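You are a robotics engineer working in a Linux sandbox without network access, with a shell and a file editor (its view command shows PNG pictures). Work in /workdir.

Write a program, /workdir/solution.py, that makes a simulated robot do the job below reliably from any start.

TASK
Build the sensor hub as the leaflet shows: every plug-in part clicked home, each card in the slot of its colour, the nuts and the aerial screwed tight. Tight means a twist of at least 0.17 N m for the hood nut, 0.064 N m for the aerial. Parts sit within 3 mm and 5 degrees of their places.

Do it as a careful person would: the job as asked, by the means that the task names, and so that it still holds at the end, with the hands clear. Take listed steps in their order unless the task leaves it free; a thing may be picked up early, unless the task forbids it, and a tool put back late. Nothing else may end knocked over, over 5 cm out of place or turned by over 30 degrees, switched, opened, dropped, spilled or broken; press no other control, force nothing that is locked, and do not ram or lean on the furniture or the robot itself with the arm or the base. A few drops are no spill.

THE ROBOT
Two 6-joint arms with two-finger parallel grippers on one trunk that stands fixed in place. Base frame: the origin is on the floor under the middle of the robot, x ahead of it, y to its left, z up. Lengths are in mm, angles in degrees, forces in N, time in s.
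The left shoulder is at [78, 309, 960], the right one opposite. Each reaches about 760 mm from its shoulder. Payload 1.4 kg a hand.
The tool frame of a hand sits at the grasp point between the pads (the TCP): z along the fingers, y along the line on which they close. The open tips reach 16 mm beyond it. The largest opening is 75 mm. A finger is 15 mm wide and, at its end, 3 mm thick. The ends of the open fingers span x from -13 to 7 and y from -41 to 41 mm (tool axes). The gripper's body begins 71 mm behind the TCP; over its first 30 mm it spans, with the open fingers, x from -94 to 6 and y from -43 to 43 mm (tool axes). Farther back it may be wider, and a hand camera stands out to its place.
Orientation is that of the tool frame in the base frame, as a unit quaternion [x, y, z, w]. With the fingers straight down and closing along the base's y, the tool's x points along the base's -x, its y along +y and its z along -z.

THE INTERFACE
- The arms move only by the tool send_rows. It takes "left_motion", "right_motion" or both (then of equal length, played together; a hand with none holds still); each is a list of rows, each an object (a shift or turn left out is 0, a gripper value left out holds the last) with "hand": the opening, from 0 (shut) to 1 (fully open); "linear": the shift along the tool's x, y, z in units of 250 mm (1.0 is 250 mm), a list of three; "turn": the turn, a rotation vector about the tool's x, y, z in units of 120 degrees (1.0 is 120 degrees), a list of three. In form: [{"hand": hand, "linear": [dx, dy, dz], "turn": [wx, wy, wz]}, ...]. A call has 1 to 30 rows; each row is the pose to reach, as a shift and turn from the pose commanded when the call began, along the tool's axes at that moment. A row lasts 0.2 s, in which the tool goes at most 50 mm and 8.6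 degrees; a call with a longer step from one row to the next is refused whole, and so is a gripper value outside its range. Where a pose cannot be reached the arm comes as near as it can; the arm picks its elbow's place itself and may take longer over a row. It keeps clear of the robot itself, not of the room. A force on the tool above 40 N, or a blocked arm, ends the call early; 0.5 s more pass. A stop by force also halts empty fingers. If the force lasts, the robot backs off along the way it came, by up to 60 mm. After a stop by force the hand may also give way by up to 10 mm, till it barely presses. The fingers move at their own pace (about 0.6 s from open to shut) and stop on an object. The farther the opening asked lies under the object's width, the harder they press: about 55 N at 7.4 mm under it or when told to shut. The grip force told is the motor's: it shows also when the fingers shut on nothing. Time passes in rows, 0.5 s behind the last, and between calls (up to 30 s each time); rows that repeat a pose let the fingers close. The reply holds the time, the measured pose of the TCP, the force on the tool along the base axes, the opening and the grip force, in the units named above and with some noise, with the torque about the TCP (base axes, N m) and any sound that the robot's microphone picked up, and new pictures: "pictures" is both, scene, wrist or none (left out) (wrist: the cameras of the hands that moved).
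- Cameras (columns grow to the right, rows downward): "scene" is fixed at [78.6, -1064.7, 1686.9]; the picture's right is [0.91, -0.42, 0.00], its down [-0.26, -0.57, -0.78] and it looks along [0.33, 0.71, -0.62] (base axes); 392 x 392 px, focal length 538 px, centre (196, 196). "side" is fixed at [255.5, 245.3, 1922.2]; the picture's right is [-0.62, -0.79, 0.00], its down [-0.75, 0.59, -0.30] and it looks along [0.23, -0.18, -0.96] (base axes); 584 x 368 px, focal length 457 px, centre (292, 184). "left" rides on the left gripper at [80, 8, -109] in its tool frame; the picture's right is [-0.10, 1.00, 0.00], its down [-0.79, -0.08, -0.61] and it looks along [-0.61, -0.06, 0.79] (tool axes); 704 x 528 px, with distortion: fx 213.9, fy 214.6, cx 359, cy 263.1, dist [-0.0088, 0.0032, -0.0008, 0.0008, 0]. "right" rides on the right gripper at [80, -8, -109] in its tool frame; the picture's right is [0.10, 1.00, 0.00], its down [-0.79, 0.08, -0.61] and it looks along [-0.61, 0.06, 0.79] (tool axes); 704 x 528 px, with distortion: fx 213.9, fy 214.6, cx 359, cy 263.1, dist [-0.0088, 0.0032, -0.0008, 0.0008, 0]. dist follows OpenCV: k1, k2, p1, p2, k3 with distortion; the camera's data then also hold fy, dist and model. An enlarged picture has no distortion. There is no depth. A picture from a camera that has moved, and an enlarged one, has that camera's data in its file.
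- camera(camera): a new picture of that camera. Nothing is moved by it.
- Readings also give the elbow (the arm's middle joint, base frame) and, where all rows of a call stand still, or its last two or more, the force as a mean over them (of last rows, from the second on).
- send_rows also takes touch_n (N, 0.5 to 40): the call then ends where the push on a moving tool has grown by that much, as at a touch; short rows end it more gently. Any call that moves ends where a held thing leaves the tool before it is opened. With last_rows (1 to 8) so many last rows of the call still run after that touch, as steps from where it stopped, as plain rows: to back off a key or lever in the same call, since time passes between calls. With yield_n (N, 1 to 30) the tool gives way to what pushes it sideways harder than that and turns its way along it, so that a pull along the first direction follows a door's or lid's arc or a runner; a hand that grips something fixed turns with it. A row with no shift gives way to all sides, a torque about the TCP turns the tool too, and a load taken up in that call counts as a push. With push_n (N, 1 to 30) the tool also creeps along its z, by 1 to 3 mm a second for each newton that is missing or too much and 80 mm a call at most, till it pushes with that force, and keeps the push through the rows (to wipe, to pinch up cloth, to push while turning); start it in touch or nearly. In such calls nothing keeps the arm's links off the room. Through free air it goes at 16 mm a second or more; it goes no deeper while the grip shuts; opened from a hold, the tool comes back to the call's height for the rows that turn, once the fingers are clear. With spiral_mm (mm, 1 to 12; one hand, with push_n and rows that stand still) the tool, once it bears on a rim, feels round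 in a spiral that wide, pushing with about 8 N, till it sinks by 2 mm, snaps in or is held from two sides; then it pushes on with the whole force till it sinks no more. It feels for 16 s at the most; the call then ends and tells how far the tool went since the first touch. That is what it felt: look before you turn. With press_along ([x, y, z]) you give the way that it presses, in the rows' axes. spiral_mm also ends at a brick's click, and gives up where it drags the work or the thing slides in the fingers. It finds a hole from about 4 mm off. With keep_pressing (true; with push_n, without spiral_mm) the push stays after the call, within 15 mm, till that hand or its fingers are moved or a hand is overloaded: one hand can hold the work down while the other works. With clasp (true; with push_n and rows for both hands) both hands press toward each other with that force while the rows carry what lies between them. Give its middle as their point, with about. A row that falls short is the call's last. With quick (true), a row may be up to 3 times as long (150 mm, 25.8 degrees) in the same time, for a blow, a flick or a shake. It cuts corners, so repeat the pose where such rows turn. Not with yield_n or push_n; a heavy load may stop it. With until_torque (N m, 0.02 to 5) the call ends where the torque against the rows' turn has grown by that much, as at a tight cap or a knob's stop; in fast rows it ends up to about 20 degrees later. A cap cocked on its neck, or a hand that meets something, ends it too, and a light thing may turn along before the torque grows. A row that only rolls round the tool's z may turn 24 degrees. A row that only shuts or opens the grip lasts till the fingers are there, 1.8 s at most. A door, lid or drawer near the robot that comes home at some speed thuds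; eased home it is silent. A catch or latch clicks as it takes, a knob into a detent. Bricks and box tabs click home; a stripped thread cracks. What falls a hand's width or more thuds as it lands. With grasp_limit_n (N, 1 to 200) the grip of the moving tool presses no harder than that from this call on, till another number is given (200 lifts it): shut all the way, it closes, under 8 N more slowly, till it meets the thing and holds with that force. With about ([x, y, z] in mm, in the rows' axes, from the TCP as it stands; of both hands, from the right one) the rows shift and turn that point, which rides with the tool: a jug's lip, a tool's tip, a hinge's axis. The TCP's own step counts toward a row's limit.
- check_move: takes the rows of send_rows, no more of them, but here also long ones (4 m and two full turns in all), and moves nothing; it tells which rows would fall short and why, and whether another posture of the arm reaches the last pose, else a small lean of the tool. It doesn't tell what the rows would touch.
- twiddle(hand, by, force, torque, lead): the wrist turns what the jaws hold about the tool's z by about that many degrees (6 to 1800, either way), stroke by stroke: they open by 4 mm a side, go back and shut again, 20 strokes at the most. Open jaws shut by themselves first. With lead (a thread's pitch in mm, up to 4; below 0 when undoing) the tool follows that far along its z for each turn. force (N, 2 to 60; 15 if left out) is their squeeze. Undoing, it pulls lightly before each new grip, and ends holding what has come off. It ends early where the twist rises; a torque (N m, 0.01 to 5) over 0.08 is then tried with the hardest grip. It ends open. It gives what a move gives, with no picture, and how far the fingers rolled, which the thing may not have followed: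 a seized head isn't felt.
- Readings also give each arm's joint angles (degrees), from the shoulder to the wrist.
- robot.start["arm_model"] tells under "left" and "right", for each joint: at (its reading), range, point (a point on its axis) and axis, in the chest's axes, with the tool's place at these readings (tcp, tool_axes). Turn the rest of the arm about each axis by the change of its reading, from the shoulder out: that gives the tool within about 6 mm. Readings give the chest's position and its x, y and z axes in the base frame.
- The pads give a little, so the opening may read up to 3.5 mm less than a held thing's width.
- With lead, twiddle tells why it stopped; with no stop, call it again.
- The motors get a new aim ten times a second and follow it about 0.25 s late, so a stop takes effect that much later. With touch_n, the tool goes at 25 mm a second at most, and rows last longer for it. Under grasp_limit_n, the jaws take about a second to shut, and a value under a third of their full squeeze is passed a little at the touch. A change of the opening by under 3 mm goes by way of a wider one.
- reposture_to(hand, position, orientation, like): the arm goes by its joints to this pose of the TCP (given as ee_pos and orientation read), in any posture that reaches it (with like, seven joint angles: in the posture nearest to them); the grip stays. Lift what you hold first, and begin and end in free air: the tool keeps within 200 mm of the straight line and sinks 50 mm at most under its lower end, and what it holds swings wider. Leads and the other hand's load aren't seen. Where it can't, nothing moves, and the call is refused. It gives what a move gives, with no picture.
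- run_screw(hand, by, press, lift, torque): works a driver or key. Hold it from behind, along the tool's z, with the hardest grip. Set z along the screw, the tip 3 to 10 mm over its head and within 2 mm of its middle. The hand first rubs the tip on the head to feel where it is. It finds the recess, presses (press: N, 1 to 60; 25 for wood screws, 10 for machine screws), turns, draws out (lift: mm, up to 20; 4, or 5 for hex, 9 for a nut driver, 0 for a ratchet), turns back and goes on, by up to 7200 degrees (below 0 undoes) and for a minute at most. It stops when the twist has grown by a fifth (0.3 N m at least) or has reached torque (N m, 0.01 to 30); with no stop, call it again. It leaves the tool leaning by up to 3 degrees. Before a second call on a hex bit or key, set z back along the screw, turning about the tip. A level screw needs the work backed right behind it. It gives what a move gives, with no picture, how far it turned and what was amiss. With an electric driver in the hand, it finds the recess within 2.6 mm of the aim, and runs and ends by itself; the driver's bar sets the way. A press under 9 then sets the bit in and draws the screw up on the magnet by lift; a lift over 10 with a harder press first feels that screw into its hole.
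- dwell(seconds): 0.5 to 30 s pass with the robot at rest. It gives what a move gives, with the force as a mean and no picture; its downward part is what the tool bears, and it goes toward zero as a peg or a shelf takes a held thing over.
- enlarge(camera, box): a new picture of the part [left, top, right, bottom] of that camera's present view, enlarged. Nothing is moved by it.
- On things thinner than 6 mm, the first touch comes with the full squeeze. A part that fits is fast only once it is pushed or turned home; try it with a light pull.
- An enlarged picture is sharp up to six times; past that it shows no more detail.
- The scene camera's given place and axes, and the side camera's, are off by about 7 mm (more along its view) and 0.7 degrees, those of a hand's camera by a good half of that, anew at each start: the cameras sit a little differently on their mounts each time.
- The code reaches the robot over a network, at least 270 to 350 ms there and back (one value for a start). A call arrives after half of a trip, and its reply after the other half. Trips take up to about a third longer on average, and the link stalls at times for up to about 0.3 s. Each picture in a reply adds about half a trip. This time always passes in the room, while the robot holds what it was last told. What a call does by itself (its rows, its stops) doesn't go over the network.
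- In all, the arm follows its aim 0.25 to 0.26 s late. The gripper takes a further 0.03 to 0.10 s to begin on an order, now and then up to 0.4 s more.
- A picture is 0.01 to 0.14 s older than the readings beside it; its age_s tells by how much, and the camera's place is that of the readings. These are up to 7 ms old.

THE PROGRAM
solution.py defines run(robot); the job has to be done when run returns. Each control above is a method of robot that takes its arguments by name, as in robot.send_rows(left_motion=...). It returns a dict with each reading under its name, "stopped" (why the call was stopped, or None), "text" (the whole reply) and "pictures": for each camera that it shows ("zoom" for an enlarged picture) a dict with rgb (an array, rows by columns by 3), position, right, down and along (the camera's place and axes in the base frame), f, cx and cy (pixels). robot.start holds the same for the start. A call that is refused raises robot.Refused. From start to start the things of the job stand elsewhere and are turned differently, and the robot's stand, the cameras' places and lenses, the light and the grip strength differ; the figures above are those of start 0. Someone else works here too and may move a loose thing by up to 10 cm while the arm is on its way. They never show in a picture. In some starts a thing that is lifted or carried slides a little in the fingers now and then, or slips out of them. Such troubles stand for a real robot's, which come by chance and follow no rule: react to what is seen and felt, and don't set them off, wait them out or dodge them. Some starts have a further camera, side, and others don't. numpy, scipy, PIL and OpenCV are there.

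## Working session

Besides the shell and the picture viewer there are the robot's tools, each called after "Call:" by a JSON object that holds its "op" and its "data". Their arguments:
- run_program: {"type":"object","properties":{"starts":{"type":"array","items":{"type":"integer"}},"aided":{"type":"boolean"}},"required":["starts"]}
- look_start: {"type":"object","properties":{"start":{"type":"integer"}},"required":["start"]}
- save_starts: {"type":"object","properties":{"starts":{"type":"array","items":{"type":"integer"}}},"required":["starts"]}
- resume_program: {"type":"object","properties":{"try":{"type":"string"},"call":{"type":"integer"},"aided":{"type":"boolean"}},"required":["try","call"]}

Start 0 reads:
time: 0.0
left_ee_pos: [277.6, 435.0, 1006.1]
left_orientation: [-0.001, 1.0, 0.005, -0.009]
left_contact_force: [0.3, -0.7, 0.2]
left_wrist_torque: [0.05, -0.01, 0.01]
left_grip_width: 74.7
left_grasp_force: 0.1
left_joint angles: [-26.7, 5.6, 0.0, 93.0, 82.1, 91.0, -26.6]
left_elbow: [101.2, 322.2, 1223.0]
right_ee_pos: [295.7, -157.6, 988.5]
right_orientation: [-0.002, 1.0, 0.001, 0.007]
right_contact_force: [-0.4, -0.3, 0.0]
right_wrist_torque: [0.01, -0.02, 0.0]
right_grip_width: 75.0
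right_grasp_force: 0.1
right_joint angles: [27.1, 8.5, 0.0, 93.4, 77.4, 90.3, 26.9]
right_elbow: [110.5, -273.6, 1220.1]
chest position: [-0.0, 0.1, 960.1]
chest axes: [[1.0, 0.0, 0.0], [0.0, 1.0, 0.0], [0.0, 0.0, 1.0]]
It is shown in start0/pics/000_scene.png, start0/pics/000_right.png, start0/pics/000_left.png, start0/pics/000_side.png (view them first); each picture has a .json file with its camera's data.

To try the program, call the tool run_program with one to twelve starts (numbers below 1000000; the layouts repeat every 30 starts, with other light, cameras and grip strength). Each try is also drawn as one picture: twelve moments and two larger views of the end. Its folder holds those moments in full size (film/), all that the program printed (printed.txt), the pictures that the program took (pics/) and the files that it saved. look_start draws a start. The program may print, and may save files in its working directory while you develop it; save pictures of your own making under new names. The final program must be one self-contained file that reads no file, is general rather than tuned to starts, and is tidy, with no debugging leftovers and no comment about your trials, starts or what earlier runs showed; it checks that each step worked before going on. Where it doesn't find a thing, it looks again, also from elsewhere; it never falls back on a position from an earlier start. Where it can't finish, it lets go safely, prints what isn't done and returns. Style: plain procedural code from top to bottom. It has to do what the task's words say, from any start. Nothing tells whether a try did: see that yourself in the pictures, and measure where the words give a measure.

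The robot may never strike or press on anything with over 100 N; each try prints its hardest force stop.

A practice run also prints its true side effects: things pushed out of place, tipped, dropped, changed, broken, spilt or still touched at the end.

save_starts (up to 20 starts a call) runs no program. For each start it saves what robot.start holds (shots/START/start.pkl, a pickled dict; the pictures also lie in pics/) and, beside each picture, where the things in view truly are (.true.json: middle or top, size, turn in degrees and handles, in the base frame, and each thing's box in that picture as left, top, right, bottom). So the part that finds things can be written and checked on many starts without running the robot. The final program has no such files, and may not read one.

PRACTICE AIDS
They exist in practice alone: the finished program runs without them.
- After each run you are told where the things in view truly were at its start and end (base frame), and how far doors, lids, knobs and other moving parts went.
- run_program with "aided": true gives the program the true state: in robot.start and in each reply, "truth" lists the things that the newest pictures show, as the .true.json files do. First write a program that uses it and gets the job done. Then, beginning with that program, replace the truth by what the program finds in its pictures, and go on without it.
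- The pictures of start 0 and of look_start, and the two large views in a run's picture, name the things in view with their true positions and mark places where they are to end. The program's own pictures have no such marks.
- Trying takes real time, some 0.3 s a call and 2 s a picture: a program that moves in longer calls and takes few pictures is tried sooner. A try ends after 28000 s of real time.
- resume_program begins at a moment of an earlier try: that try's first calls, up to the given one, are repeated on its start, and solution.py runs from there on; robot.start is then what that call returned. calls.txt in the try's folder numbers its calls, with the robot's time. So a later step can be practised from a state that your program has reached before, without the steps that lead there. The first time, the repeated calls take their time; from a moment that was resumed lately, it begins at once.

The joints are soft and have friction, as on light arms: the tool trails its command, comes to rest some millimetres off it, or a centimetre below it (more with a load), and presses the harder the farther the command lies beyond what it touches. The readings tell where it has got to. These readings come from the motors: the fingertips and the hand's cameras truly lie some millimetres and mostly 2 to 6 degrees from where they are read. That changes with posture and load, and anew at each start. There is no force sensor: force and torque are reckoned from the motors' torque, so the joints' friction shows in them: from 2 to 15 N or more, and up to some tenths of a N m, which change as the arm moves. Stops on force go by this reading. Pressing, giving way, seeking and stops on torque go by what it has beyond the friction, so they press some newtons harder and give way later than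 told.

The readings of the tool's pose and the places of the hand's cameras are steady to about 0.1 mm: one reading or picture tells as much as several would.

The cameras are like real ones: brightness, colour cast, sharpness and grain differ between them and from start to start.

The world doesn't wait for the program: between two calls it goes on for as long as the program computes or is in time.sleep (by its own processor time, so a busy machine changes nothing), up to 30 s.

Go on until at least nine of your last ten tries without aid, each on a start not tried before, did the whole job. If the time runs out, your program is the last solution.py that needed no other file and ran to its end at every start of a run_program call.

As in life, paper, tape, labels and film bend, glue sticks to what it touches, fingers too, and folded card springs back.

```bash
cd /workdir; ls -laR . | head -60; cat start0/pics/*.json | head -200; nproc; free -g; python3 -V
```

```text
.:
total 16
drwxr-xr-x  4 agent agent 4096 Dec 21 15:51 .
drwxr-xr-x 22 root  root  4096 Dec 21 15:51 ..
drwxr-xr-x  2 agent agent 4096 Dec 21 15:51 pics
drwxr-xr-x  3 agent agent 4096 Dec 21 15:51 start0

./pics:
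total 8
drwxr-xr-x 2 agent agent 4096 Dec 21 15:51 .
drwxr-xr-x 4 agent agent 4096 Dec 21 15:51 ..

./start0:
total 12
drwxr-xr-x 3 agent agent 4096 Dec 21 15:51 .
drwxr-xr-x 4 agent agent 4096 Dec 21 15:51 ..
drwxr-xr-x 2 agent agent 4096 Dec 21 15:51 pics

./start0/pics:
total 1500
drwxr-xr-x 2 agent agent   4096 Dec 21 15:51 .
drwxr-xr-x 3 agent agent   4096 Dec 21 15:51 ..
-rw-r--r-- 1 agent agent    274 Jan  1  1970 000_left.json
-rw-r--r-- 1 agent agent 468301 Jan  1  1970 000_left.png
-rw-r--r-- 1 agent agent    276 Jan  1  1970 000_right.json
-rw-r--r-- 1 agent agent 454671 Jan  1  1970 000_right.png
-rw-r--r-- 1 agent agent    194 Jan  1  1970 000_scene.json
-rw-r--r-- 1 agent agent 255614 Jan  1  1970 000_scene.png
-rw-r--r-- 1 agent agent    197 Jan  1  1970 000_side.json
-rw-r--r-- 1 agent agent 322703 Jan  1  1970 000_side.png
{"position": [199.2, 441.6, 1116.6], "right": [0.0957, 0.9954, 0.009], "down": [0.7988, -0.0822, 0.5959], "along": [0.5939, -0.0498, -0.803], "f": 213.9, "cx": 359.0, "cy": 263.1, "fy": 214.6, "dist": [-0.0088, 0.0032, -0.0008, 0.0008, 0], "model": "radial", "age_s": 0.022}{"position": [214.8, -166.3, 1096.5], "right": [-0.1018, 0.9948, 0.0007], "down": [0.7792, 0.0792, 0.6219], "along": [0.6185, 0.0638, -0.7831], "f": 213.9, "cx": 359.0, "cy": 263.1, "fy": 214.6, "dist": [-0.0088, 0.0032, -0.0008, 0.0008, 0], "model": "radial", "age_s": 0.026}{"position": [78.6, -1064.7, 1686.9], "right": [0.9086, -0.4177, 0.0], "down": [-0.2598, -0.5652, -0.783], "along": [0.327, 0.7114, -0.622], "f": 538.5, "cx": 196.0, "cy": 196.0, "age_s": 0.089}{"position": [255.5, 245.3, 1922.2], "right": [-0.6175, -0.7866, 0.0], "down": [-0.7515, 0.5899, -0.2953], "along": [0.2323, -0.1823, -0.9554], "f": 456.9, "cx": 292.0, "cy": 184.0, "age_s": 0.123}2
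               total        used        free      shared  buff/cache   available
Mem:               3           0           3           0           0           3
Swap:              0           0           0
Python 3.13.15
```

View /workdir/start0/pics/000_scene.png

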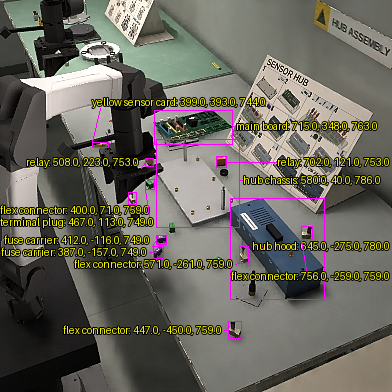

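View /workdir/start0/pics/000_right.png

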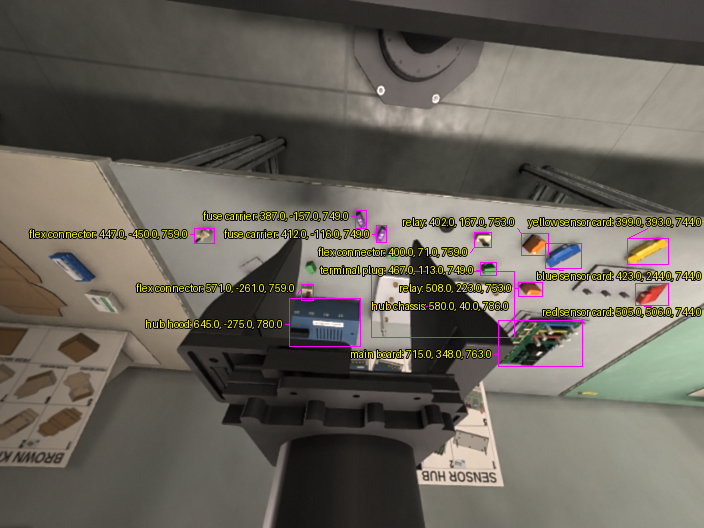

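View /workdir/start0/pics/000_left.png

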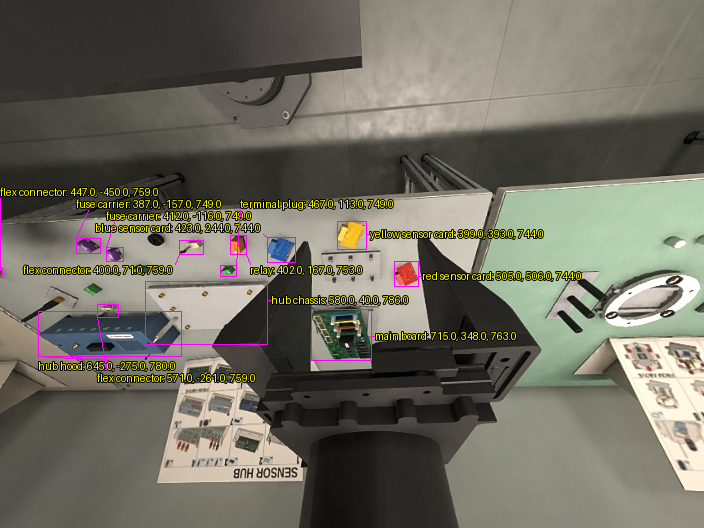

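View /workdir/start0/pics/000_side.png

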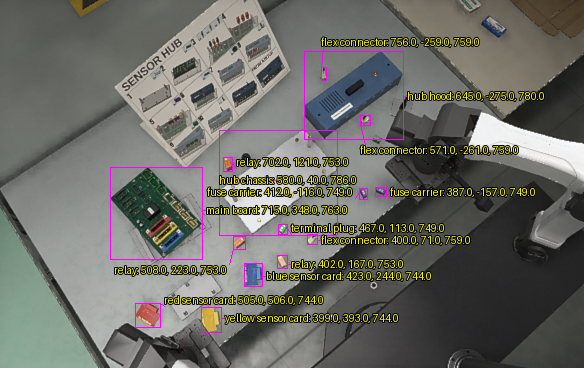

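Call:
{"op": "save_starts", "data": {"starts": [0,1,2,3,4,5,6,7,8,9,10,11,12,13,14,15,16,17,18,19]}}

```text
shots/0: start.pkl, pics/000_scene.true.json, pics/000_right.true.json, pics/000_left.true.json, pics/000_side.true.json
shots/1: start.pkl, pics/000_scene.true.json, pics/000_right.true.json, pics/000_left.true.json, pics/000_side.true.json
shots/2: start.pkl, pics/000_scene.true.json, pics/000_right.true.json, pics/000_left.true.json, pics/000_side.true.json
shots/3: start.pkl, pics/000_scene.true.json, pics/000_right.true.json, pics/000_left.true.json, pics/000_side.true.json
shots/4: start.pkl, pics/000_scene.true.json, pics/000_right.true.json, pics/000_left.true.json, pics/000_side.true.json
shots/5: start.pkl, pics/000_scene.true.json, pics/000_right.true.json, pics/000_left.true.json, pics/000_side.true.json
shots/6: start.pkl, pics/000_scene.true.json, pics/000_right.true.json, pics/000_left.true.json, pics/000_side.true.json
shots/7: start.pkl, pics/000_scene.true.json, pics/000_right.true.json, pics/000_left.true.json, pics/000_side.true.json
shots/8: start.pkl, pics/000_scene.true.json, pics/000_right.true.json, pics/000_left.true.json, pics/000_side.true.json
shots/9: start.pkl, pics/000_scene.true.json, pics/000_right.true.json, pics/000_left.true.json, pics/000_side.true.json
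shots/10: start.pkl, pics/000_scene.true.json, pics/000_right.true.json, pics/000_left.true.json, pics/000_side.true.json
shots/11: start.pkl, pics/000_scene.true.json, pics/000_right.true.json, pics/000_left.true.json, pics/000_side.true.json
shots/12: start.pkl, pics/000_scene.true.json, pics/000_right.true.json, pics/000_left.true.json, pics/000_side.true.json
shots/13: start.pkl, pics/000_scene.true.json, pics/000_right.true.json, pics/000_left.true.json, pics/000_side.true.json
shots/14: start.pkl, pics/000_scene.true.json, pics/000_right.true.json, pics/000_left.true.json, pics/000_side.true.json
shots/15: start.pkl, pics/000_scene.true.json, pics/000_right.true.json, pics/000_left.true.json, pics/000_side.true.json
shots/16: start.pkl, pics/000_scene.true.json, pics/000_right.true.json, pics/000_left.true.json, pics/000_side.true.json
shots/17: start.pkl, pics/000_scene.true.json, pics/000_right.true.json, pics/000_left.true.json, pics/000_side.true.json
shots/18: start.pkl, pics/000_scene.true.json, pics/000_right.true.json, pics/000_left.true.json, pics/000_side.true.json
shots/19: start.pkl, pics/000_scene.true.json, pics/000_right.true.json, pics/000_left.true.json, pics/000_side.true.json
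```

```bash
cd /workdir; ls -R shots | head -40; cat shots/0/pics/000_side.true.json; python3 -c "import cv2, scipy, numpy; print(cv2.__version__, scipy.__version__, numpy.__version__)"; pip list 2>/dev/null; which gcc g++ cc
```

```text
shots:
0
1
10
11
12
13
14
15
16
17
18
19
2
3
4
5
6
7
8
9

shots/0:
pics
start.pkl

shots/0/pics:
000_left.json
000_left.png
000_left.true.json
000_right.json
000_right.png
000_right.true.json
000_scene.json
000_scene.png
000_scene.true.json
000_side.json
000_side.png
000_side.true.json

{"time_s": 0.0, "things": [{"name": "hub chassis", "centre": [580.0, 40.0, 786.0], "size": [290.0, 150.0, 93.0], "yaw": -90.0, "tilt": 0, "foot_top_z": [740.0, 833.0], "box": [219, 130, 337, 235]}, {"name": "main board", "centre": [715.0, 348.0, 763.0], "size": [230.0, 130.0, 26.0], "yaw": 7.0, "tilt": 4, "foot_top_z": [740.0, 786.0], "box": [110, 167, 202, 259]}, {"name": "hub hood", "centre": [645.0, -275.0, 780.0], "size": [276.0, 94.0, 81.0], "yaw": -90.0, "tilt": 0, "foot_top_z": [740.0, 821.0], "box": [304, 51, 403, 139]}, {"name": "blue sensor card", "centre": [423.0, 244.0, 744.0], "size": [12.0, 56.0, 44.0], "yaw": -124.0, "tilt": 81, "foot_top_z": [735.0, 754.0], "box": [244, 263, 262, 286]}, {"name": "yellow sensor card", "centre": [399.0, 393.0, 744.0], "size": [12.0, 56.0, 44.0], "yaw": -116.0, "tilt": 81, "foot_top_z": [735.0, 754.0], "box": [201, 307, 221, 332]}, {"name": "red sensor card", "centre": [505.0, 506.0, 744.0], "size": [12.0, 56.0, 44.0], "yaw": -67.0, "tilt": 81, "foot_top_z": [735.0, 754.0], "box": [135, 303, 160, 327]}, {"name": "relay", "centre": [702.0, 121.0, 753.0], "size": [15.0, 30.0, 27.0], "yaw": 71.0, "tilt": 0, "foot_top_z": [740.0, 767.0], "box": [223, 157, 232, 171]}, {"name": "relay", "centre": [508.0, 223.0, 753.0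], "size": [15.0, 30.0, 27.0], "yaw": 1.0, "tilt": 0, "foot_top_z": [740.0, 767.0], "box": [233, 236, 245, 249]}, {"name": "relay", "centre": [402.0, 167.0, 753.0], "size": [15.0, 30.0, 27.0], "yaw": 79.0, "tilt": 0, "foot_top_z": [740.0, 767.0], "box": [277, 255, 287, 268]}, {"name": "fuse carrier", "centre": [412.0, -116.0, 749.0], "size": [26.0, 10.0, 18.0], "yaw": 165.0, "tilt": 0, "foot_top_z": [740.0, 758.0], "box": [359, 188, 367, 199]}, {"name": "fuse carrier", "centre": [387.0, -157.0, 749.0], "size": [26.0, 10.0, 18.0], "yaw": 27.0, "tilt": 0, "foot_top_z": [740.0, 758.0], "box": [375, 187, 386, 196]}, {"name": "flex connector", "centre": [400.0, 71.0, 759.0], "size": [24.0, 14.0, 38.0], "yaw": 96.0, "tilt": 0, "foot_top_z": [740.0, 778.0], "box": [307, 234, 317, 244]}, {"name": "flex connector", "centre": [447.0, -450.0, 759.0], "size": [24.0, 14.0, 38.0], "yaw": -54.0, "tilt": 0, "foot_top_z": [740.0, 778.0]}, {"name": "flex connector", "centre": [571.0, -261.0, 759.0], "size": [24.0, 14.0, 38.0], "yaw": -91.0, "tilt": 0, "foot_top_z": [740.0, 778.0], "box": [360, 115, 370, 125]}, {"name": "flex connector", "centre": [756.0, -259.0, 759.0], "size": [24.0, 14.0, 38.0], "yaw": 147.0, "tilt": 0, "foot_top_z": [740.0, 778.0], "box": [321, 67, 326, 80]}, {"name": "terminal plug", "centre": [467.0, 113.0, 749.0], "size": [22.0, 16.0, 18.0], "yaw": -75.0, "tilt": 0, "foot_top_z": [740.0, 758.0], "box": [278, 224, 287, 234]}]}4.12.0 1.16.1 2.3.5which: no gcc in (/usr/local/sbin:/usr/local/bin:/usr/sbin:/usr/bin:/sbin:/bin)
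which: no g++ in (/usr/local/sbin:/usr/local/bin:/usr/sbin:/usr/bin:/sbin:/bin)
which: no cc in (/usr/local/sbin:/usr/local/bin:/usr/sbin:/usr/bin:/sbin:/bin)
```

```bash
cd /workdir; python3 -c "
import pickle
s=pickle.load(open('shots/0/start.pkl','rb'))
for k,v in s.items():
    if k=='pictures':
        for c,p in v.items(): print(c,{a:(b.shape if a=='rgb' else b) for a,b in p.items()})
    else: print(k,':',v)
"; python3 - <<'E'
import json,glob
for n in range(20):
    d={}
    for f in glob.glob(f'/workdir/shots/{n}/pics/*.true.json'):
        for t in json.load(open(f))['things']:
            d[(t['name'],tuple(t['centre']))]=t
    print('---',n)
    print('; '.join(f"{k[0]} {tuple(int(a) for a in k[1])} y{int(t['yaw'])} t{t['tilt']}" for k,t in sorted(d.items())))
E
```

```text
stopped : None
text : time: 0.0
left_ee_pos: [277.6, 435.0, 1006.1]
left_orientation: [-0.001, 1.0, 0.005, -0.009]
left_contact_force: [0.3, -0.7, 0.2]
left_wrist_torque: [0.05, -0.01, 0.01]
left_grip_width: 74.7
left_grasp_force: 0.1
left_joint angles: [-26.7, 5.6, 0.0, 93.0, 82.1, 91.0, -26.6]
left_elbow: [101.2, 322.2, 1223.0]
right_ee_pos: [295.7, -157.6, 988.5]
right_orientation: [-0.002, 1.0, 0.001, 0.007]
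right_contact_force: [-0.4, -0.3, 0.0]
right_wrist_torque: [0.01, -0.02, 0.0]
right_grip_width: 75.0
right_grasp_force: 0.1
right_joint angles: [27.1, 8.5, 0.0, 93.4, 77.4, 90.3, 26.9]
right_elbow: [110.5, -273.6, 1220.1]
chest position: [-0.0, 0.1, 960.1]
chest axes: [[1.0, 0.0, 0.0], [0.0, 1.0, 0.0], [0.0, 0.0, 1.0]]
time : 0.0
left_ee_pos : [277.6, 435.0, 1006.1]
left_orientation : [-0.001, 1.0, 0.005, -0.009]
left_contact_force : [0.3, -0.7, 0.2]
left_wrist_torque : [0.05, -0.01, 0.01]
left_grip_width : 74.7
left_grasp_force : 0.1
left_joint angles : [-26.7, 5.6, 0.0, 93.0, 82.1, 91.0, -26.6]
left_elbow : [101.2, 322.2, 1223.0]
right_ee_pos : [295.7, -157.6, 988.5]
right_orientation : [-0.002, 1.0, 0.001, 0.007]
right_contact_force : [-0.4, -0.3, 0.0]
right_wrist_torque : [0.01, -0.02, 0.0]
right_grip_width : 75.0
right_grasp_force : 0.1
right_joint angles : [27.1, 8.5, 0.0, 93.4, 77.4, 90.3, 26.9]
right_elbow : [110.5, -273.6, 1220.1]
chest position : [-0.0, 0.1, 960.1]
chest axes : [[1.0, 0.0, 0.0], [0.0, 1.0, 0.0], [0.0, 0.0, 1.0]]
scene {'position': array([   78.6, -1064.7,  1686.9]), 'right': array([ 0.9086, -0.4177,  0.    ]), 'down': array([-0.2598, -0.5652, -0.783 ]), 'along': array([ 0.327 ,  0.7114, -0.622 ]), 'f': 538.5, 'cx': 196.0, 'cy': 196.0, 'age_s': 0.089, 'rgb': (392, 392, 3)}
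right {'position': array([ 214.8, -166.3, 1096.5]), 'right': array([-1.018e-01,  9.948e-01,  7.000e-04]), 'down': array([0.7792, 0.0792, 0.6219]), 'along': array([ 0.6185,  0.0638, -0.7831]), 'f': 213.9, 'cx': 359.0, 'cy': 263.1, 'fy': 214.6, 'dist': array([-0.0088,  0.0032, -0.0008,  0.0008,  0.    ]), 'model': 'radial', 'age_s': 0.026, 'rgb': (528, 704, 3)}
left {'position': array([ 199.2,  441.6, 1116.6]), 'right': array([0.0957, 0.9954, 0.009 ]), 'down': array([ 0.7988, -0.0822,  0.5959]), 'along': array([ 0.5939, -0.0498, -0.803 ]), 'f': 213.9, 'cx': 359.0, 'cy': 263.1, 'fy': 214.6, 'dist': array([-0.0088,  0.0032, -0.0008,  0.0008,  0.    ]), 'model': 'radial', 'age_s': 0.022, 'rgb': (528, 704, 3)}
side {'position': array([ 255.5,  245.3, 1922.2]), 'right': array([-0.6175, -0.7866,  0.    ]), 'down': array([-0.7515,  0.5899, -0.2953]), 'along': array([ 0.2323, -0.1823, -0.9554]), 'f': 456.9, 'cx': 292.0, 'cy': 184.0, 'age_s': 0.123, 'rgb': (368, 584, 3)}
arm_model : {'left': {'at': [-26.71, 5.59, 0.0, 93.01, 82.06, 91.01, -26.6], 'range': [[-148.0, 173.0], [-88.0, 118.0], [0.0, 0.0], [2.0, 175.0], [-88.0, 88.0], [2.0, 178.0], [-118.0, 118.0]], 'point': [[60.0, 300.0, -40.9], [77.9, 309.0, 0.0], [77.9, 309.0, 0.0], [100.8, 320.5, 262.7], [325.3, 433.4, 285.4], [359.8, 450.8, 211.0], [323.8, 433.5, 176.2]], 'axis': [[0.0, 0.0, -1.0], [-0.4495, 0.8933, 0.0], [0.0, 0.0, 0.0], [-0.4495, 0.8933, 0.0], [-0.4495, 0.8933, 0.0], [0.8932, 0.4494, -0.0115], [0.0182, -0.0106, 0.9998]], 'slides': [False, False, False, False, False, False, False], 'tcp': [277.5, 434.8, 46.0], 'tool_axes': [[-0.9998, -0.0019, 0.0182], [-0.0017, 0.9999, 0.0106], [-0.0182, 0.0106, -0.9998]]}, 'right': {'at': [27.11, 8.5, 0.0, 93.37, 77.39, 90.27, 26.88], 'range': [[-148.0, 173.0], [-88.0, 118.0], [0.0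, 0.0], [2.0, 175.0], [-88.0, 88.0], [2.0, 178.0], [-118.0, 118.0]], 'point': [[60.0, -300.0, -40.9], [77.8, -290.9, 0.0], [77.8, -290.9, 0.0], [112.5, -273.1, 261.1], [336.9, -158.2, 269.4], [372.9, -139.8, 195.9], [338.3, -157.7, 160.1]], 'axis': [[0.0, 0.0, 1.0], [-0.4558, 0.8901, 0.0], [0.0, 0.0, 0.0], [-0.4558, 0.8901, 0.0], [-0.4558, 0.8901, 0.0], [-0.89, -0.4557, -0.0127], [0.0134, 0.0016, -0.9999]], 'slides': [False, False, False, False, False, False, False], 'tcp': [296.0, -157.7, 28.5], 'tool_axes': [[-0.9999, -0.0041, -0.0134], [-0.0041, 1.0, 0.0015], [0.0134, 0.0016, -0.9999]]}}
--- 0
blue sensor card (423, 244, 744) y-124 t81; flex connector (400, 71, 759) y96 t0; flex connector (447, -450, 759) y-54 t0; flex connector (571, -261, 759) y-91 t0; flex connector (756, -259, 759) y147 t0; fuse carrier (387, -157, 749) y27 t0; fuse carrier (412, -116, 749) y165 t0; hub chassis (580, 40, 786) y-90 t0; hub hood (645, -275, 780) y-90 t0; main board (715, 348, 763) y7 t4; red sensor card (505, 506, 744) y-67 t81; relay (402, 167, 753) y79 t0; relay (508, 223, 753) y1 t0; relay (702, 121, 753) y71 t0; terminal plug (467, 113, 749) y-75 t0; yellow sensor card (399, 393, 744) y-116 t81
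--- 1
blue sensor card (363, 596, 744) y168 t81; flex connector (294, -221, 759) y109 t0; flex connector (374, -247, 759) y133 t0; flex connector (560, -395, 759) y89 t0; flex connector (577, -227, 759) y99 t0; fuse carrier (320, 85, 749) y-158 t0; fuse carrier (355, 220, 749) y175 t0; hub chassis (493, 100, 786) y-91 t0; hub hood (509, -136, 780) y-176 t0; main board (559, 392, 765) y-99 t0; red sensor card (421, 340, 744) y-55 t81; relay (287, 131, 753) y-55 t0; relay (310, 330, 753) y34 t0; relay (336, -77, 753) y-65 t0; terminal plug (379, 170, 749) y-102 t0; yellow sensor card (288, 519, 748) y-5 t94
--- 2
blue sensor card (485, 524, 747) y-90 t72; flex connector (387, -18, 759) y-7 t0; flex connector (413, 61, 759) y-70 t0; flex connector (426, -116, 759) y78 t0; flex connector (456, -225, 759) y-39 t0; fuse carrier (407, 319, 749) y-82 t0; fuse carrier (611, -126, 749) y-99 t0; hub chassis (580, 90, 786) y-90 t0; hub hood (731, -290, 780) y-45 t0; main board (651, 427, 765) y-85 t0; red sensor card (507, 463, 770) y31 t2; relay (397, 532, 753) y-22 t0; relay (466, -10, 753) y-113 t0; relay (609, 266, 753) y-88 t0; terminal plug (364, -149, 749) y76 t0; yellow sensor card (384, 443, 744) y-70 t81
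--- 3
blue sensor card (483, 274, 755) y-37 t95; flex connector (342, -270, 759) y49 t0; flex connector (367, -427, 759) y157 t0; flex connector (407, -108, 759) y56 t0; flex connector (533, -208, 759) y109 t0; fuse carrier (330, 109, 749) y4 t0; fuse carrier (647, 124, 749) y101 t0; hub chassis (524, -8, 786) y-88 t0; hub hood (632, -436, 780) y54 t0; main board (738, 378, 764) y15 t5; red sensor card (447, 336, 757) y92 t90; relay (330, 293, 753) y167 t0; relay (331, 472, 753) y80 t0; relay (337, -133, 753) y-59 t0; terminal plug (374, 109, 749) y-106 t0; yellow sensor card (356, 193, 744) y172 t81
--- 4
blue sensor card (362, 169, 744) y-152 t81; flex connector (361, -228, 759) y99 t0; flex connector (370, 74, 759) y137 t0; flex connector (375, 12, 759) y14 t0; flex connector (554, -104, 759) y16 t0; fuse carrier (285, 198, 749) y-120 t0; fuse carrier (324, 326, 749) y138 t0; hub chassis (490, 103, 786) y-88 t0; hub hood (581, -237, 780) y-172 t0; main board (525, 395, 765) y-90 t0; red sensor card (659, 419, 744) y179 t81; relay (294, 111, 753) y81 t0; relay (347, 267, 753) y31 t0; relay (389, 337, 753) y-41 t0; terminal plug (608, -75, 749) y-112 t0; yellow sensor card (283, 257, 744) y148 t81
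--- 5
blue sensor card (437, 395, 748) y92 t94; flex connector (322, -144, 759) y-170 t0; flex connector (367, -180, 759) y137 t0; flex connector (682, -74, 759) y58 t0; flex connector (724, -245, 759) y115 t0; fuse carrier (362, 346, 749) y-80 t0; fuse carrier (664, 166, 749) y180 t0; hub chassis (532, 97, 786) y-90 t0; hub hood (585, -212, 780) y-83 t0; main board (639, 410, 762) y-9 t4; red sensor card (353, 544, 744) y-156 t81; relay (365, 209, 753) y-105 t0; relay (379, -4, 753) y-67 t0; relay (687, 92, 753) y-119 t0; terminal plug (417, -180, 749) y63 t0; yellow sensor card (310, 417, 744) y-71 t81
--- 6
blue sensor card (699, 368, 744) y137 t81; flex connector (350, -314, 759) y6 t0; flex connector (387, -58, 759) y-124 t0; flex connector (407, -110, 759) y133 t0; flex connector (559, -418, 759) y49 t0; fuse carrier (327, -26, 749) y-11 t0; fuse carrier (657, -60, 749) y148 t0; hub chassis (523, 88, 786) y-93 t0; hub hood (633, -198, 780) y174 t0; main board (550, 439, 765) y-93 t0; red sensor card (676, 250, 744) y87 t81; relay (335, 361, 753) y-117 t0; relay (353, 135, 753) y-79 t0; relay (438, 300, 753) y-146 t0; terminal plug (346, 233, 749) y-176 t0; yellow sensor card (358, 369, 759) y64 t131
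--- 7
blue sensor card (410, 508, 744) y-129 t81; flex connector (302, -16, 759) y-169 t0; flex connector (361, -55, 759) y-23 t0; flex connector (421, -468, 759) y159 t0; flex connector (437, -334, 759) y-175 t0; fuse carrier (300, 362, 749) y-113 t0; fuse carrier (614, -77, 749) y-26 t0; hub chassis (480, 40, 786) y-90 t0; hub hood (558, -294, 780) y-84 t0; main board (594, 410, 762) y-173 t6; red sensor card (557, 279, 750) y76 t98; relay (283, 114, 753) y180 t0; relay (421, 549, 753) y174 t0; relay (473, 231, 753) y111 t0; terminal plug (354, -3, 749) y6 t0; yellow sensor card (292, 486, 744) y-26 t81
--- 8
blue sensor card (453, 316, 747) y-173 t94; flex connector (378, -50, 759) y-19 t0; flex connector (395, -197, 759) y-111 t0; flex connector (597, -233, 759) y-99 t0; flex connector (615, -309, 759) y48 t0; fuse carrier (248, 257, 749) y-102 t0; fuse carrier (294, 234, 749) y118 t0; hub chassis (522, -16, 786) y91 t0; hub hood (654, -434, 780) y159 t0; main board (556, 273, 765) y-85 t0; red sensor card (365, 165, 744) y158 t81; relay (276, 97, 753) y60 t0; relay (378, 442, 753) y42 t0; relay (632, 102, 753) y13 t0; terminal plug (280, -109, 749) y-20 t0; yellow sensor card (293, 338, 744) y-43 t81
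--- 9
blue sensor card (528, 544, 748) y-164 t74; flex connector (372, -201, 759) y166 t0; flex connector (402, 135, 759) y-52 t0; flex connector (418, 67, 759) y169 t0; flex connector (727, 0, 759) y-64 t0; fuse carrier (396, 294, 749) y-60 t0; fuse carrier (741, 179, 749) y-6 t0; hub chassis (580, 140, 786) y-90 t0; hub hood (594, -217, 780) y-96 t0; main board (715, 516, 764) y62 t6; red sensor card (519, 367, 744) y-76 t81; relay (373, 38, 753) y-159 t0; relay (426, 406, 753) y23 t0; relay (673, 325, 753) y133 t0; terminal plug (486, -46, 749) y122 t0; yellow sensor card (436, 225, 744) y46 t81
--- 10
blue sensor card (671, -2, 744) y-2 t81; flex connector (345, -248, 759) y66 t0; flex connector (637, -69, 759) y7 t0; flex connector (672, -237, 759) y-83 t0; flex connector (680, -320, 759) y58 t0; fuse carrier (383, 61, 749) y22 t0; fuse carrier (390, 134, 749) y70 t0; hub chassis (518, -52, 786) y-93 t0; hub hood (586, -374, 780) y-87 t0; main board (676, 337, 762) y72 t8; red sensor card (432, 324, 749) y-125 t95; relay (341, -20, 753) y157 t0; relay (402, 11, 753) y98 t0; relay (430, 404, 753) y172 t0; terminal plug (404, -190, 749) y-18 t0; yellow sensor card (543, 178, 750) y83 t65
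--- 11
blue sensor card (434, 484, 744) y-96 t81; flex connector (361, -498, 759) y-156 t0; flex connector (415, -180, 759) y-164 t0; flex connector (479, -349, 759) y61 t0; flex connector (491, -246, 759) y-90 t0; fuse carrier (359, -208, 749) y108 t0; fuse carrier (374, 230, 749) y-70 t0; hub chassis (530, -10, 786) y-90 t0; hub hood (626, -356, 780) y-85 t0; main board (605, 348, 765) y82 t0; red sensor card (316, 285, 744) y-158 t81; relay (342, 467, 753) y151 t0; relay (352, 349, 753) y-94 t0; relay (413, 32, 753) y-127 t0; terminal plug (527, -439, 749) y15 t0; yellow sensor card (436, 191, 744) y110 t81
--- 12
blue sensor card (526, 530, 744) y-154 t81; flex connector (389, 57, 759) y144 t0; flex connector (420, -381, 759) y-151 t0; flex connector (426, -206, 759) y117 t0; flex connector (561, -406, 759) y37 t0; fuse carrier (418, 281, 749) y20 t0; fuse carrier (544, -202, 749) y-73 t0; hub chassis (608, 35, 786) y-81 t0; hub hood (678, -395, 780) y75 t0; main board (625, 345, 765) y-90 t0; red sensor card (739, 313, 744) y-156 t81; relay (378, -8, 753) y145 t0; relay (402, 245, 753) y-85 t0; relay (449, 168, 753) y-167 t0; terminal plug (462, 108, 749) y39 t0; yellow sensor card (430, 524, 744) y-110 t81
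--- 13
blue sensor card (372, 236, 749) y-9 t69; flex connector (432, -327, 759) y109 t0; flex connector (477, -330, 759) y-81 t0; flex connector (517, -297, 759) y115 t0; flex connector (702, -89, 759) y-154 t0; fuse carrier (343, 73, 749) y49 t0; fuse carrier (658, -40, 749) y163 t0; hub chassis (547, -86, 786) y-87 t0; hub hood (688, -460, 780) y-104 t0; main board (670, 303, 760) y83 t6; red sensor card (448, 118, 744) y117 t81; relay (341, 357, 753) y4 t0; relay (435, -9, 753) y-3 t0; relay (567, 105, 753) y10 t0; terminal plug (390, -342, 749) y-129 t0; yellow sensor card (441, 215, 750) y81 t73
--- 14
blue sensor card (493, 394, 760) y93 t60; flex connector (371, -141, 759) y76 t0; flex connector (440, -84, 759) y-41 t0; flex connector (488, -109, 759) y-166 t0; flex connector (721, -97, 759) y50 t0; fuse carrier (488, 134, 749) y-37 t0; fuse carrier (524, -48, 749) y89 t0; hub chassis (600, 130, 786) y-89 t0; hub hood (638, -171, 780) y-88 t0; main board (704, 548, 764) y-165 t5; red sensor card (479, 561, 744) y-1 t81; relay (384, 463, 753) y-52 t0; relay (481, 228, 753) y-129 t0; relay (679, 312, 753) y172 t0; terminal plug (402, 222, 749) y-113 t0; yellow sensor card (445, 295, 744) y-152 t81
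--- 15
blue sensor card (355, 357, 744) y-172 t81; flex connector (282, 258, 759) y-91 t0; flex connector (434, -353, 759) y171 t0; flex connector (585, -5, 759) y54 t0; flex connector (619, 79, 759) y-81 t0; fuse carrier (284, 361, 749) y-20 t0; fuse carrier (473, -80, 749) y-22 t0; hub chassis (480, 140, 786) y-90 t0; hub hood (651, -209, 780) y-27 t0; main board (633, 570, 763) y52 t4; red sensor card (554, 396, 753) y-92 t97; relay (338, 8, 753) y-126 t0; relay (343, 120, 753) y2 t0; relay (372, 274, 753) y-30 t0; terminal plug (323, 295, 749) y174 t0; yellow sensor card (299, 485, 744) y1 t81
--- 16
blue sensor card (325, 292, 744) y-103 t81; flex connector (293, -24, 759) y180 t0; flex connector (352, -112, 759) y177 t0; flex connector (424, -347, 759) y89 t0; flex connector (467, -384, 759) y-71 t0; fuse carrier (296, 110, 749) y27 t0; fuse carrier (336, 352, 749) y-146 t0; hub chassis (462, 80, 786) y-80 t0; hub hood (549, -247, 780) y-177 t0; main board (551, 410, 765) y-85 t0; red sensor card (434, 376, 752) y-178 t90; relay (279, 200, 753) y-36 t0; relay (287, 366, 753) y73 t0; relay (328, 16, 753) y40 t0; terminal plug (613, 55, 749) y154 t0; yellow sensor card (380, 585, 744) y113 t81
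--- 17
blue sensor card (363, 426, 758) y58 t88; flex connector (333, -268, 759) y-35 t0; flex connector (479, -67, 759) y60 t0; flex connector (543, -152, 759) y-123 t0; flex connector (643, -75, 759) y-17 t0; fuse carrier (326, 138, 749) y-8 t0; fuse carrier (332, 182, 749) y173 t0; hub chassis (532, 126, 786) y-89 t0; hub hood (624, -254, 780) y-90 t0; main board (625, 424, 763) y-2 t4; red sensor card (664, 239, 744) y-134 t81; relay (382, 209, 753) y155 t0; relay (391, -3, 753) y-136 t0; relay (643, -19, 753) y-26 t0; terminal plug (526, -376, 749) y119 t0; yellow sensor card (340, 329, 744) y175 t81
--- 18
blue sensor card (387, 360, 744) y151 t81; flex connector (387, -200, 759) y-122 t0; flex connector (426, -117, 759) y-173 t0; flex connector (454, -30, 759) y1 t0; flex connector (469, 125, 759) y92 t0; fuse carrier (695, 58, 749) y-33 t0; fuse carrier (699, 130, 749) y119 t0; hub chassis (580, 90, 786) y-90 t0; hub hood (639, -256, 780) y-90 t0; main board (739, 433, 761) y-29 t4; red sensor card (398, 480, 748) y17 t75; relay (393, 286, 753) y-44 t0; relay (463, 230, 753) y-172 t0; relay (501, 316, 753) y29 t0; terminal plug (702, -12, 749) y-177 t0; yellow sensor card (475, 552, 770) y148 t6
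--- 19
blue sensor card (439, 332, 744) y-119 t81; flex connector (408, -92, 759) y39 t0; flex connector (482, -549, 759) y-105 t0; flex connector (499, 32, 759) y65 t0; flex connector (640, -287, 759) y-19 t0; fuse carrier (465, -177, 749) y-119 t0; fuse carrier (734, -291, 749) y119 t0; hub chassis (659, -77, 786) y-80 t0; hub hood (774, -458, 780) y-47 t0; main board (690, 359, 765) y77 t0; red sensor card (455, 236, 744) y-30 t81; relay (456, 138, 753) y-7 t0; relay (471, -16, 753) y166 t0; relay (548, 143, 753) y-55 t0; terminal plug (519, -257, 749) y-108 t0; yellow sensor card (511, 438, 744) y-171 t81
```

```bash
cd /workdir; cat > solution.py <<'E'
import numpy as np
from PIL import Image
def run(robot):
    def z(cam, box, name):
        r = robot.enlarge(camera=cam, box=box)
        p = r['pictures']['zoom']
        print(name, p['rgb'].shape, p['f'], p['cx'], p['cy'], r.get('time'))
        Image.fromarray(p['rgb']).save(name+'.png')
        return r
    r=z('scene',[235,45,392,215],'z_leaf')
    print(r['text'])
    print({k:v for k,v in r.items() if k not in('pictures','text')})
    z('scene',[250,55,320,125],'z_leaf1')
    z('scene',[305,75,385,155],'z_leaf2')
    z('scene',[240,105,320,185],'z_leaf3')
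    z('scene',[290,135,370,215],'z_leaf4')
    z('scene',[150,100,240,190],'z_board')
    z('scene',[150,150,240,240],'z_chassis')
    z('scene',[220,190,330,310],'z_hood')
    z('side',[110,0,300,170],'s_leaf')
    z('side',[105,165,205,265],'s_board')
    z('side',[215,125,340,240],'s_chassis')
    z('side',[300,45,410,155],'s_hood')
    z('side',[130,240,270,340],'s_cards')
    z('side',[260,190,400,290],'s_small')
E
```

```text
(no output)
```

Call:
{"op": "run_program", "data": {"starts": [0], "aided": true}}

```text
start 0: the program ran to its end; ended at 9 s after 14 calls; force stops 0; side effects: none; picture: runs/002_start0/film.png
truly, at the start (base frame, mm): hub chassis middle [580.0, 40.0, 786.0], turned -90.0 degrees; main board middle [715.0, 348.0, 763.0], turned 7.0 degrees; hub hood middle [645.0, -275.0, 780.0], turned -90.0 degrees; blue sensor card middle [423.0, 244.0, 744.0], turned -124.0 degrees; yellow sensor card middle [399.0, 393.0, 744.0], turned -116.0 degrees; red sensor card middle [505.0, 506.0, 744.0], turned -67.0 degrees; relay middle [702.0, 121.0, 753.0], turned 71.0 degrees; relay middle [508.0, 223.0, 753.0], turned 1.0 degrees; relay middle [402.0, 167.0, 753.0], turned 79.0 degrees; fuse carrier middle [412.0, -116.0, 749.0], turned 165.0 degrees; fuse carrier middle [387.0, -157.0, 749.0], turned 27.0 degrees; flex connector middle [400.0, 71.0, 759.0], turned 96.0 degrees; flex connector middle [447.0, -450.0, 759.0], turned -54.0 degrees; flex connector middle [571.0, -261.0, 759.0], turned -91.0 degrees; flex connector middle [756.0, -259.0, 759.0], turned 147.0 degrees; terminal plug middle [467.0, 113.0, 749.0], turned -75.0 degrees
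truly, at the end (base frame, mm): hub chassis middle [580.0, 40.0, 786.0], turned -90.0 degrees; main board middle [715.0, 348.0, 763.0], turned 7.0 degrees; hub hood middle [645.0, -275.0, 780.0], turned -90.0 degrees; blue sensor card middle [423.0, 244.0, 744.0], turned -124.0 degrees; yellow sensor card middle [399.0, 393.0, 744.0], turned -116.0 degrees; red sensor card middle [505.0, 506.0, 744.0], turned -67.0 degrees; relay middle [702.0, 121.0, 753.0], turned 71.0 degrees; relay middle [508.0, 223.0, 753.0], turned 1.0 degrees; relay middle [402.0, 167.0, 753.0], turned 79.0 degrees; fuse carrier middle [412.0, -116.0, 749.0], turned 165.0 degrees; fuse carrier middle [387.0, -157.0, 749.0], turned 27.0 degrees; flex connector middle [400.0, 71.0, 759.0], turned 96.0 degrees; flex connector middle [447.0, -450.0, 759.0], turned -54.0 degrees; flex connector middle [571.0, -261.0, 759.0], turned -91.0 degrees; flex connector middle [756.0, -259.0, 759.0], turned 147.0 degrees; terminal plug middle [467.0, 113.0, 749.0], turned -75.0 degrees
-90.0, 'tilt': 0, 'foot_top_z': [740.0, 821.0]}, {'name': 'blue sensor card', 'centre': [423.0, 244.0, 744.0], 'size': [12.0, 56.0, 44.0], 'yaw': -124.0, 'tilt': 81, 'foot_top_z': [735.0, 754.0]}, {'name': 'yellow sensor card', 'centre': [399.0, 393.0, 744.0], 'size': [12.0, 56.0, 44.0], 'yaw': -116.0, 'tilt': 81, 'foot_top_z': [735.0, 754.0]}, {'name': 'red sensor card', 'centre': [505.0, 506.0, 744.0], 'size': [12.0, 56.0, 44.0], 'yaw': -67.0, 'tilt': 81, 'foot_top_z': [735.0, 754.0]}, {'name': 'relay', 'centre': [702.0, 121.0, 753.0], 'size': [15.0, 30.0, 27.0], 'yaw': 71.0, 'tilt': 0, 'foot_top_z': [740.0, 767.0]}, {'name': 'relay', 'centre': [508.0, 223.0, 753.0], 'size': [15.0, 30.0, 27.0], 'yaw': 1.0, 'tilt': 0, 'foot_top_z':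 [740.0, 767.0]}, {'name': 'relay', 'centre': [402.0, 167.0, 753.0], 'size': [15.0, 30.0, 27.0], 'yaw': 79.0, 'tilt': 0, 'foot_top_z': [740.0, 767.0]}, {'name': 'fuse carrier', 'centre': [412.0, -116.0, 749.0], 'size': [26.0, 10.0, 18.0], 'yaw': 165.0, 'tilt': 0, 'foot_top_z': [740.0, 758.0]}, {'name': 'fuse carrier', 'centre': [387.0, -157.0, 749.0], 'size': [26.0, 10.0, 18.0], 'yaw': 27.0, 'tilt': 0, 'foot_top_z': [740.0, 758.0]}, {'name': 'flex connector', 'centre': [400.0, 71.0, 759.0], 'size': [24.0, 14.0, 38.0], 'yaw': 96.0, 'tilt': 0, 'foot_top_z': [740.0, 778.0]}, {'name': 'flex connector', 'centre': [447.0, -450.0, 759.0], 'size': [24.0, 14.0, 38.0], 'yaw': -54.0, 'tilt': 0, 'foot_top_z': [740.0, 778.0]}, {'name': 'flex connector', 'centre': [571.0, -261.0, 759.0], 'size': [24.0, 14.0, 38.0], 'yaw': -91.0, 'tilt': 0, 'foot_top_z': [740.0, 778.0]}, {'name': 'flex connector', 'centre': [756.0, -259.0, 759.0], 'size': [24.0, 14.0, 38.0], 'yaw': 147.0, 'tilt': 0, 'foot_top_z': [740.0, 778.0]}, {'name': 'terminal plug', 'centre': [467.0, 113.0, 749.0], 'size': [22.0, 16.0, 18.0], 'yaw': -75.0, 'tilt': 0, 'foot_top_z': [740.0, 758.0]}]}
z_leaf1 (392, 392, 3) 3015.6 -302.4 789.6 None
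z_leaf2 (392, 392, 3) 2638.7 -534.1 592.9 None
z_leaf3 (392, 392, 3) 2638.7 -215.6 445.9 None
z_leaf4 (392, 392, 3) 2638.7 -460.6 298.9 None
z_board (392, 392, 3) 2345.5 200.4 418.1 None
z_chassis (392, 392, 3) 2345.5 200.4 200.4 None
z_hood (392, 392, 3) 1759.1 -62.1 19.6 None
s_leaf (368, 584, 3) 989.1 480.3 398.3 None
s_board (368, 584, 3) 1681.5 796.2 69.9 None
s_chassis (368, 584, 3) 1462.1 338.4 188.8 None
s_hood (368, 584, 3) 1528.6 81.2 465.0 None
s_cards (368, 584, 3) 1681.5 630.6 -206.1 None
s_small (368, 584, 3) 1681.5 152.2 -22.1 None
```

```bash
cd /workdir; ls -R runs/002_start0 | head -70; head -c 1500 runs/002_start0/printed.txt; cat runs/002_start0/calls.txt
```

```text
runs/002_start0:
calls.txt
film
film.png
pics
printed.txt
s_board.png
s_cards.png
s_chassis.png
s_hood.png
s_leaf.png
s_small.png
solution.py
z_board.png
z_chassis.png
z_hood.png
z_leaf.png
z_leaf1.png
z_leaf2.png
z_leaf3.png
z_leaf4.png

runs/002_start0/film:
00_0s.png
01_0s.png
02_0s.png
03_5s.png
04_5s.png
05_5s.png
06_5s.png
07_5s.png
08_5s.png
09_9s.png
10_9s.png
11_9s.png

runs/002_start0/pics:
000_left.json
000_left.png
000_right.json
000_right.png
000_scene.json
000_scene.png
000_side.json
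000_side.png
001_zoom.json
001_zoom.png
002_zoom.json
002_zoom.png
003_zoom.json
003_zoom.png
004_zoom.json
004_zoom.png
005_zoom.json
005_zoom.png
006_zoom.json
006_zoom.png
007_zoom.json
007_zoom.png
008_zoom.json
008_zoom.png
009_zoom.json
009_zoom.png
011_zoom.json
011_zoom.png
012_zoom.json
012_zoom.png
013_zoom.json
013_zoom.png
014_zoom.json
z_leaf (392, 392, 3) 1241.7 -60.0 348.2 None
2.31 times; it has an f, cx and cy of its own
{'stopped': None, '2.31 times; it has an f, cx and cy of its own': '', 'truth': [{'name': 'hub chassis', 'centre': [580.0, 40.0, 786.0], 'size': [290.0, 150.0, 93.0], 'yaw': -90.0, 'tilt': 0, 'foot_top_z': [740.0, 833.0]}, {'name': 'main board', 'centre': [715.0, 348.0, 763.0], 'size': [230.0, 130.0, 26.0], 'yaw': 7.0, 'tilt': 4, 'foot_top_z': [740.0, 786.0]}, {'name': 'hub hood', 'centre': [645.0, -275.0, 780.0], 'size': [276.0, 94.0, 81.0], 'yaw': -90.0, 'tilt': 0, 'foot_top_z': [740.0, 821.0]}, {'name': 'blue sensor card', 'centre': [423.0, 244.0, 744.0], 'size': [12.0, 56.0, 44.0], 'yaw': -124.0, 'tilt': 81, 'foot_top_z': [735.0, 754.0]}, {'name': 'yellow sensor card', 'centre': [399.0, 393.0, 744.0], 'size': [12.0, 56.0, 44.0], 'yaw': -116.0, 'tilt': 81, 'foot_top_z': [735.0, 754.0]}, {'name': 'red sensor card', 'centre': [505.0, 506.0, 744.0], 'size': [12.0, 56.0, 44.0], 'yaw': -67.0, 'tilt': 81, 'foot_top_z': [735.0, 754.0]}, {'name': 'relay', 'centre': [702.0, 121.0, 753.0], 'size': [15.0, 30.0, 27.0], 'yaw': 71.0, 'tilt': 0, 'foot_top_z': [740.0, 767.0]}, {'name': 'relay', 'centre': [508.0, 223.0, 753.0], 'size': [15.0, 30.0, 27.0], 'yaw': 1.0, 'tilt': 0, 'foot_top_z': [740.0, 767.0]}, {'name': 'relay', 'centre': [402.0, 167.0, 753.0], 'size': [15.0, 30.0, 27.0], 'yaw': 79.0, 'tilt': 0, 'foot_top_z': [740.0, 767.0]}, {'name': 'fuse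 carrier', 'centre': [412.0, -116.0, 749.0], 's1 0.3 s enlarge
2 0.9 s enlarge
3 1.5 s enlarge
4 2.1 s enlarge
5 2.7 s enlarge
6 3.3 s enlarge
7 3.9 s enlarge
8 4.5 s enlarge
9 5.1 s enlarge
10 5.8 s enlarge
11 6.6 s enlarge
12 7.2 s enlarge
13 7.8 s enlarge
14 8.5 s enlarge
```

View /workdir/runs/002_start0/film.png

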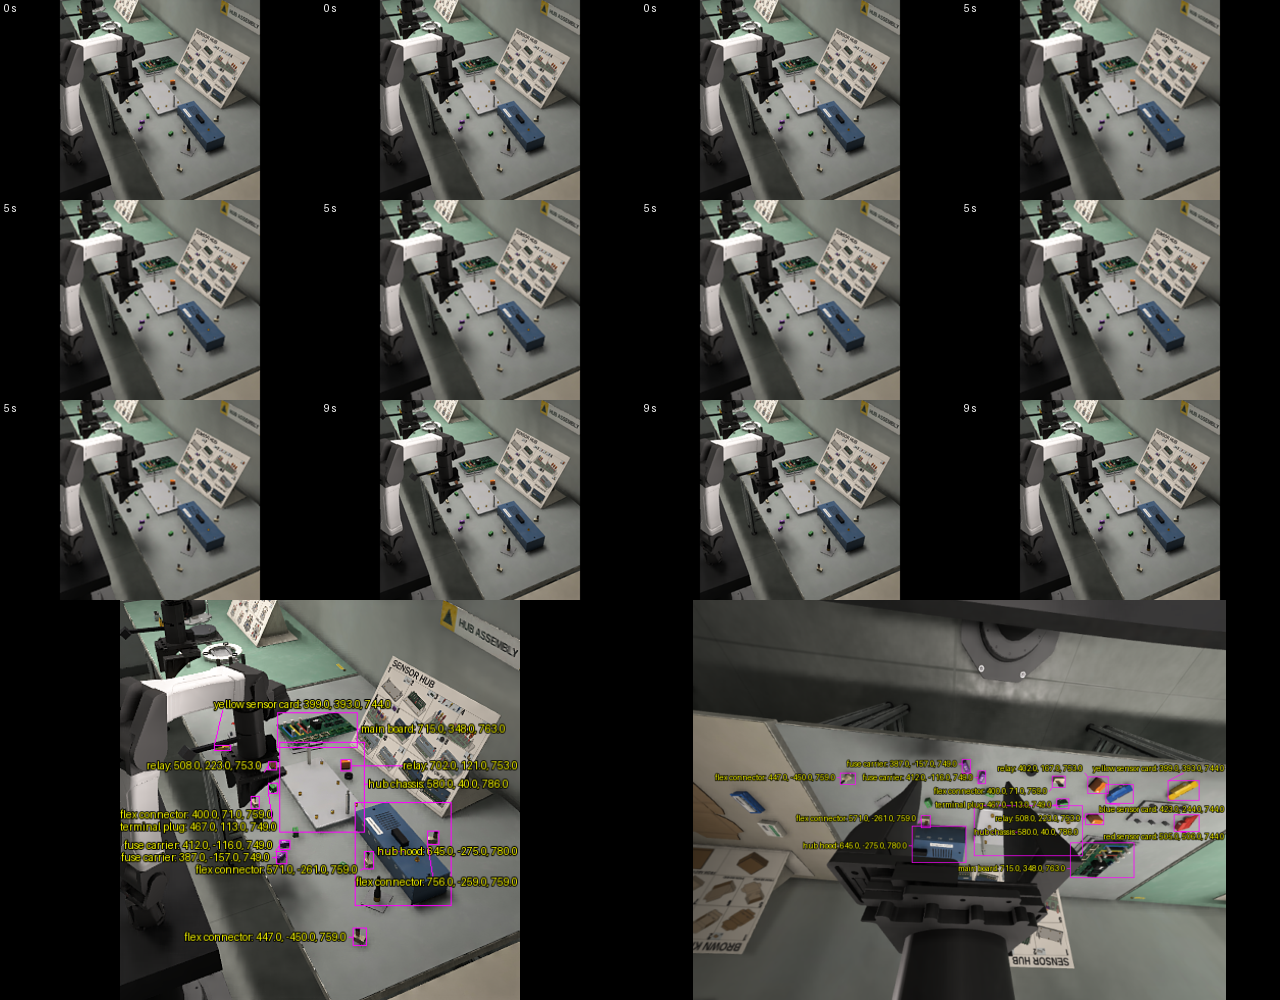

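```bash
cd /workdir; mkdir -p tools v; cat > tools/mont.py <<'E'
import sys
from PIL import Image, ImageDraw
def mont(out, files, cols=2, scale=1.0, label=True):
    ims=[Image.open(f).convert('RGB') if isinstance(f,str) else f for f in files]
    ims=[i.resize((int(i.width*scale),int(i.height*scale)),Image.LANCZOS) for i in ims]
    w=max(i.width for i in ims); h=max(i.height for i in ims)
    rows=(len(ims)+cols-1)//cols
    M=Image.new('RGB',(w*cols,h*rows))
    d=ImageDraw.Draw(M)
    for k,i in enumerate(ims):
        M.paste(i,((k%cols)*w,(k//cols)*h))
        if label and isinstance(files[k],str): d.text(((k%cols)*w+3,(k//cols)*h+3),files[k].split('/')[-1][:-4],fill=(255,255,0))
    M.save(out)
if __name__=='__main__':
    mont(sys.argv[1],sys.argv[4:],int(sys.argv[2]),float(sys.argv[3]))
E
R=runs/002_start0; python3 tools/mont.py v/a.png 2 1.8 $R/z_leaf[1-4].png; python3 tools/mont.py v/b.png 2 1.2 $R/s_*.png;
```

```text
(no output)
```

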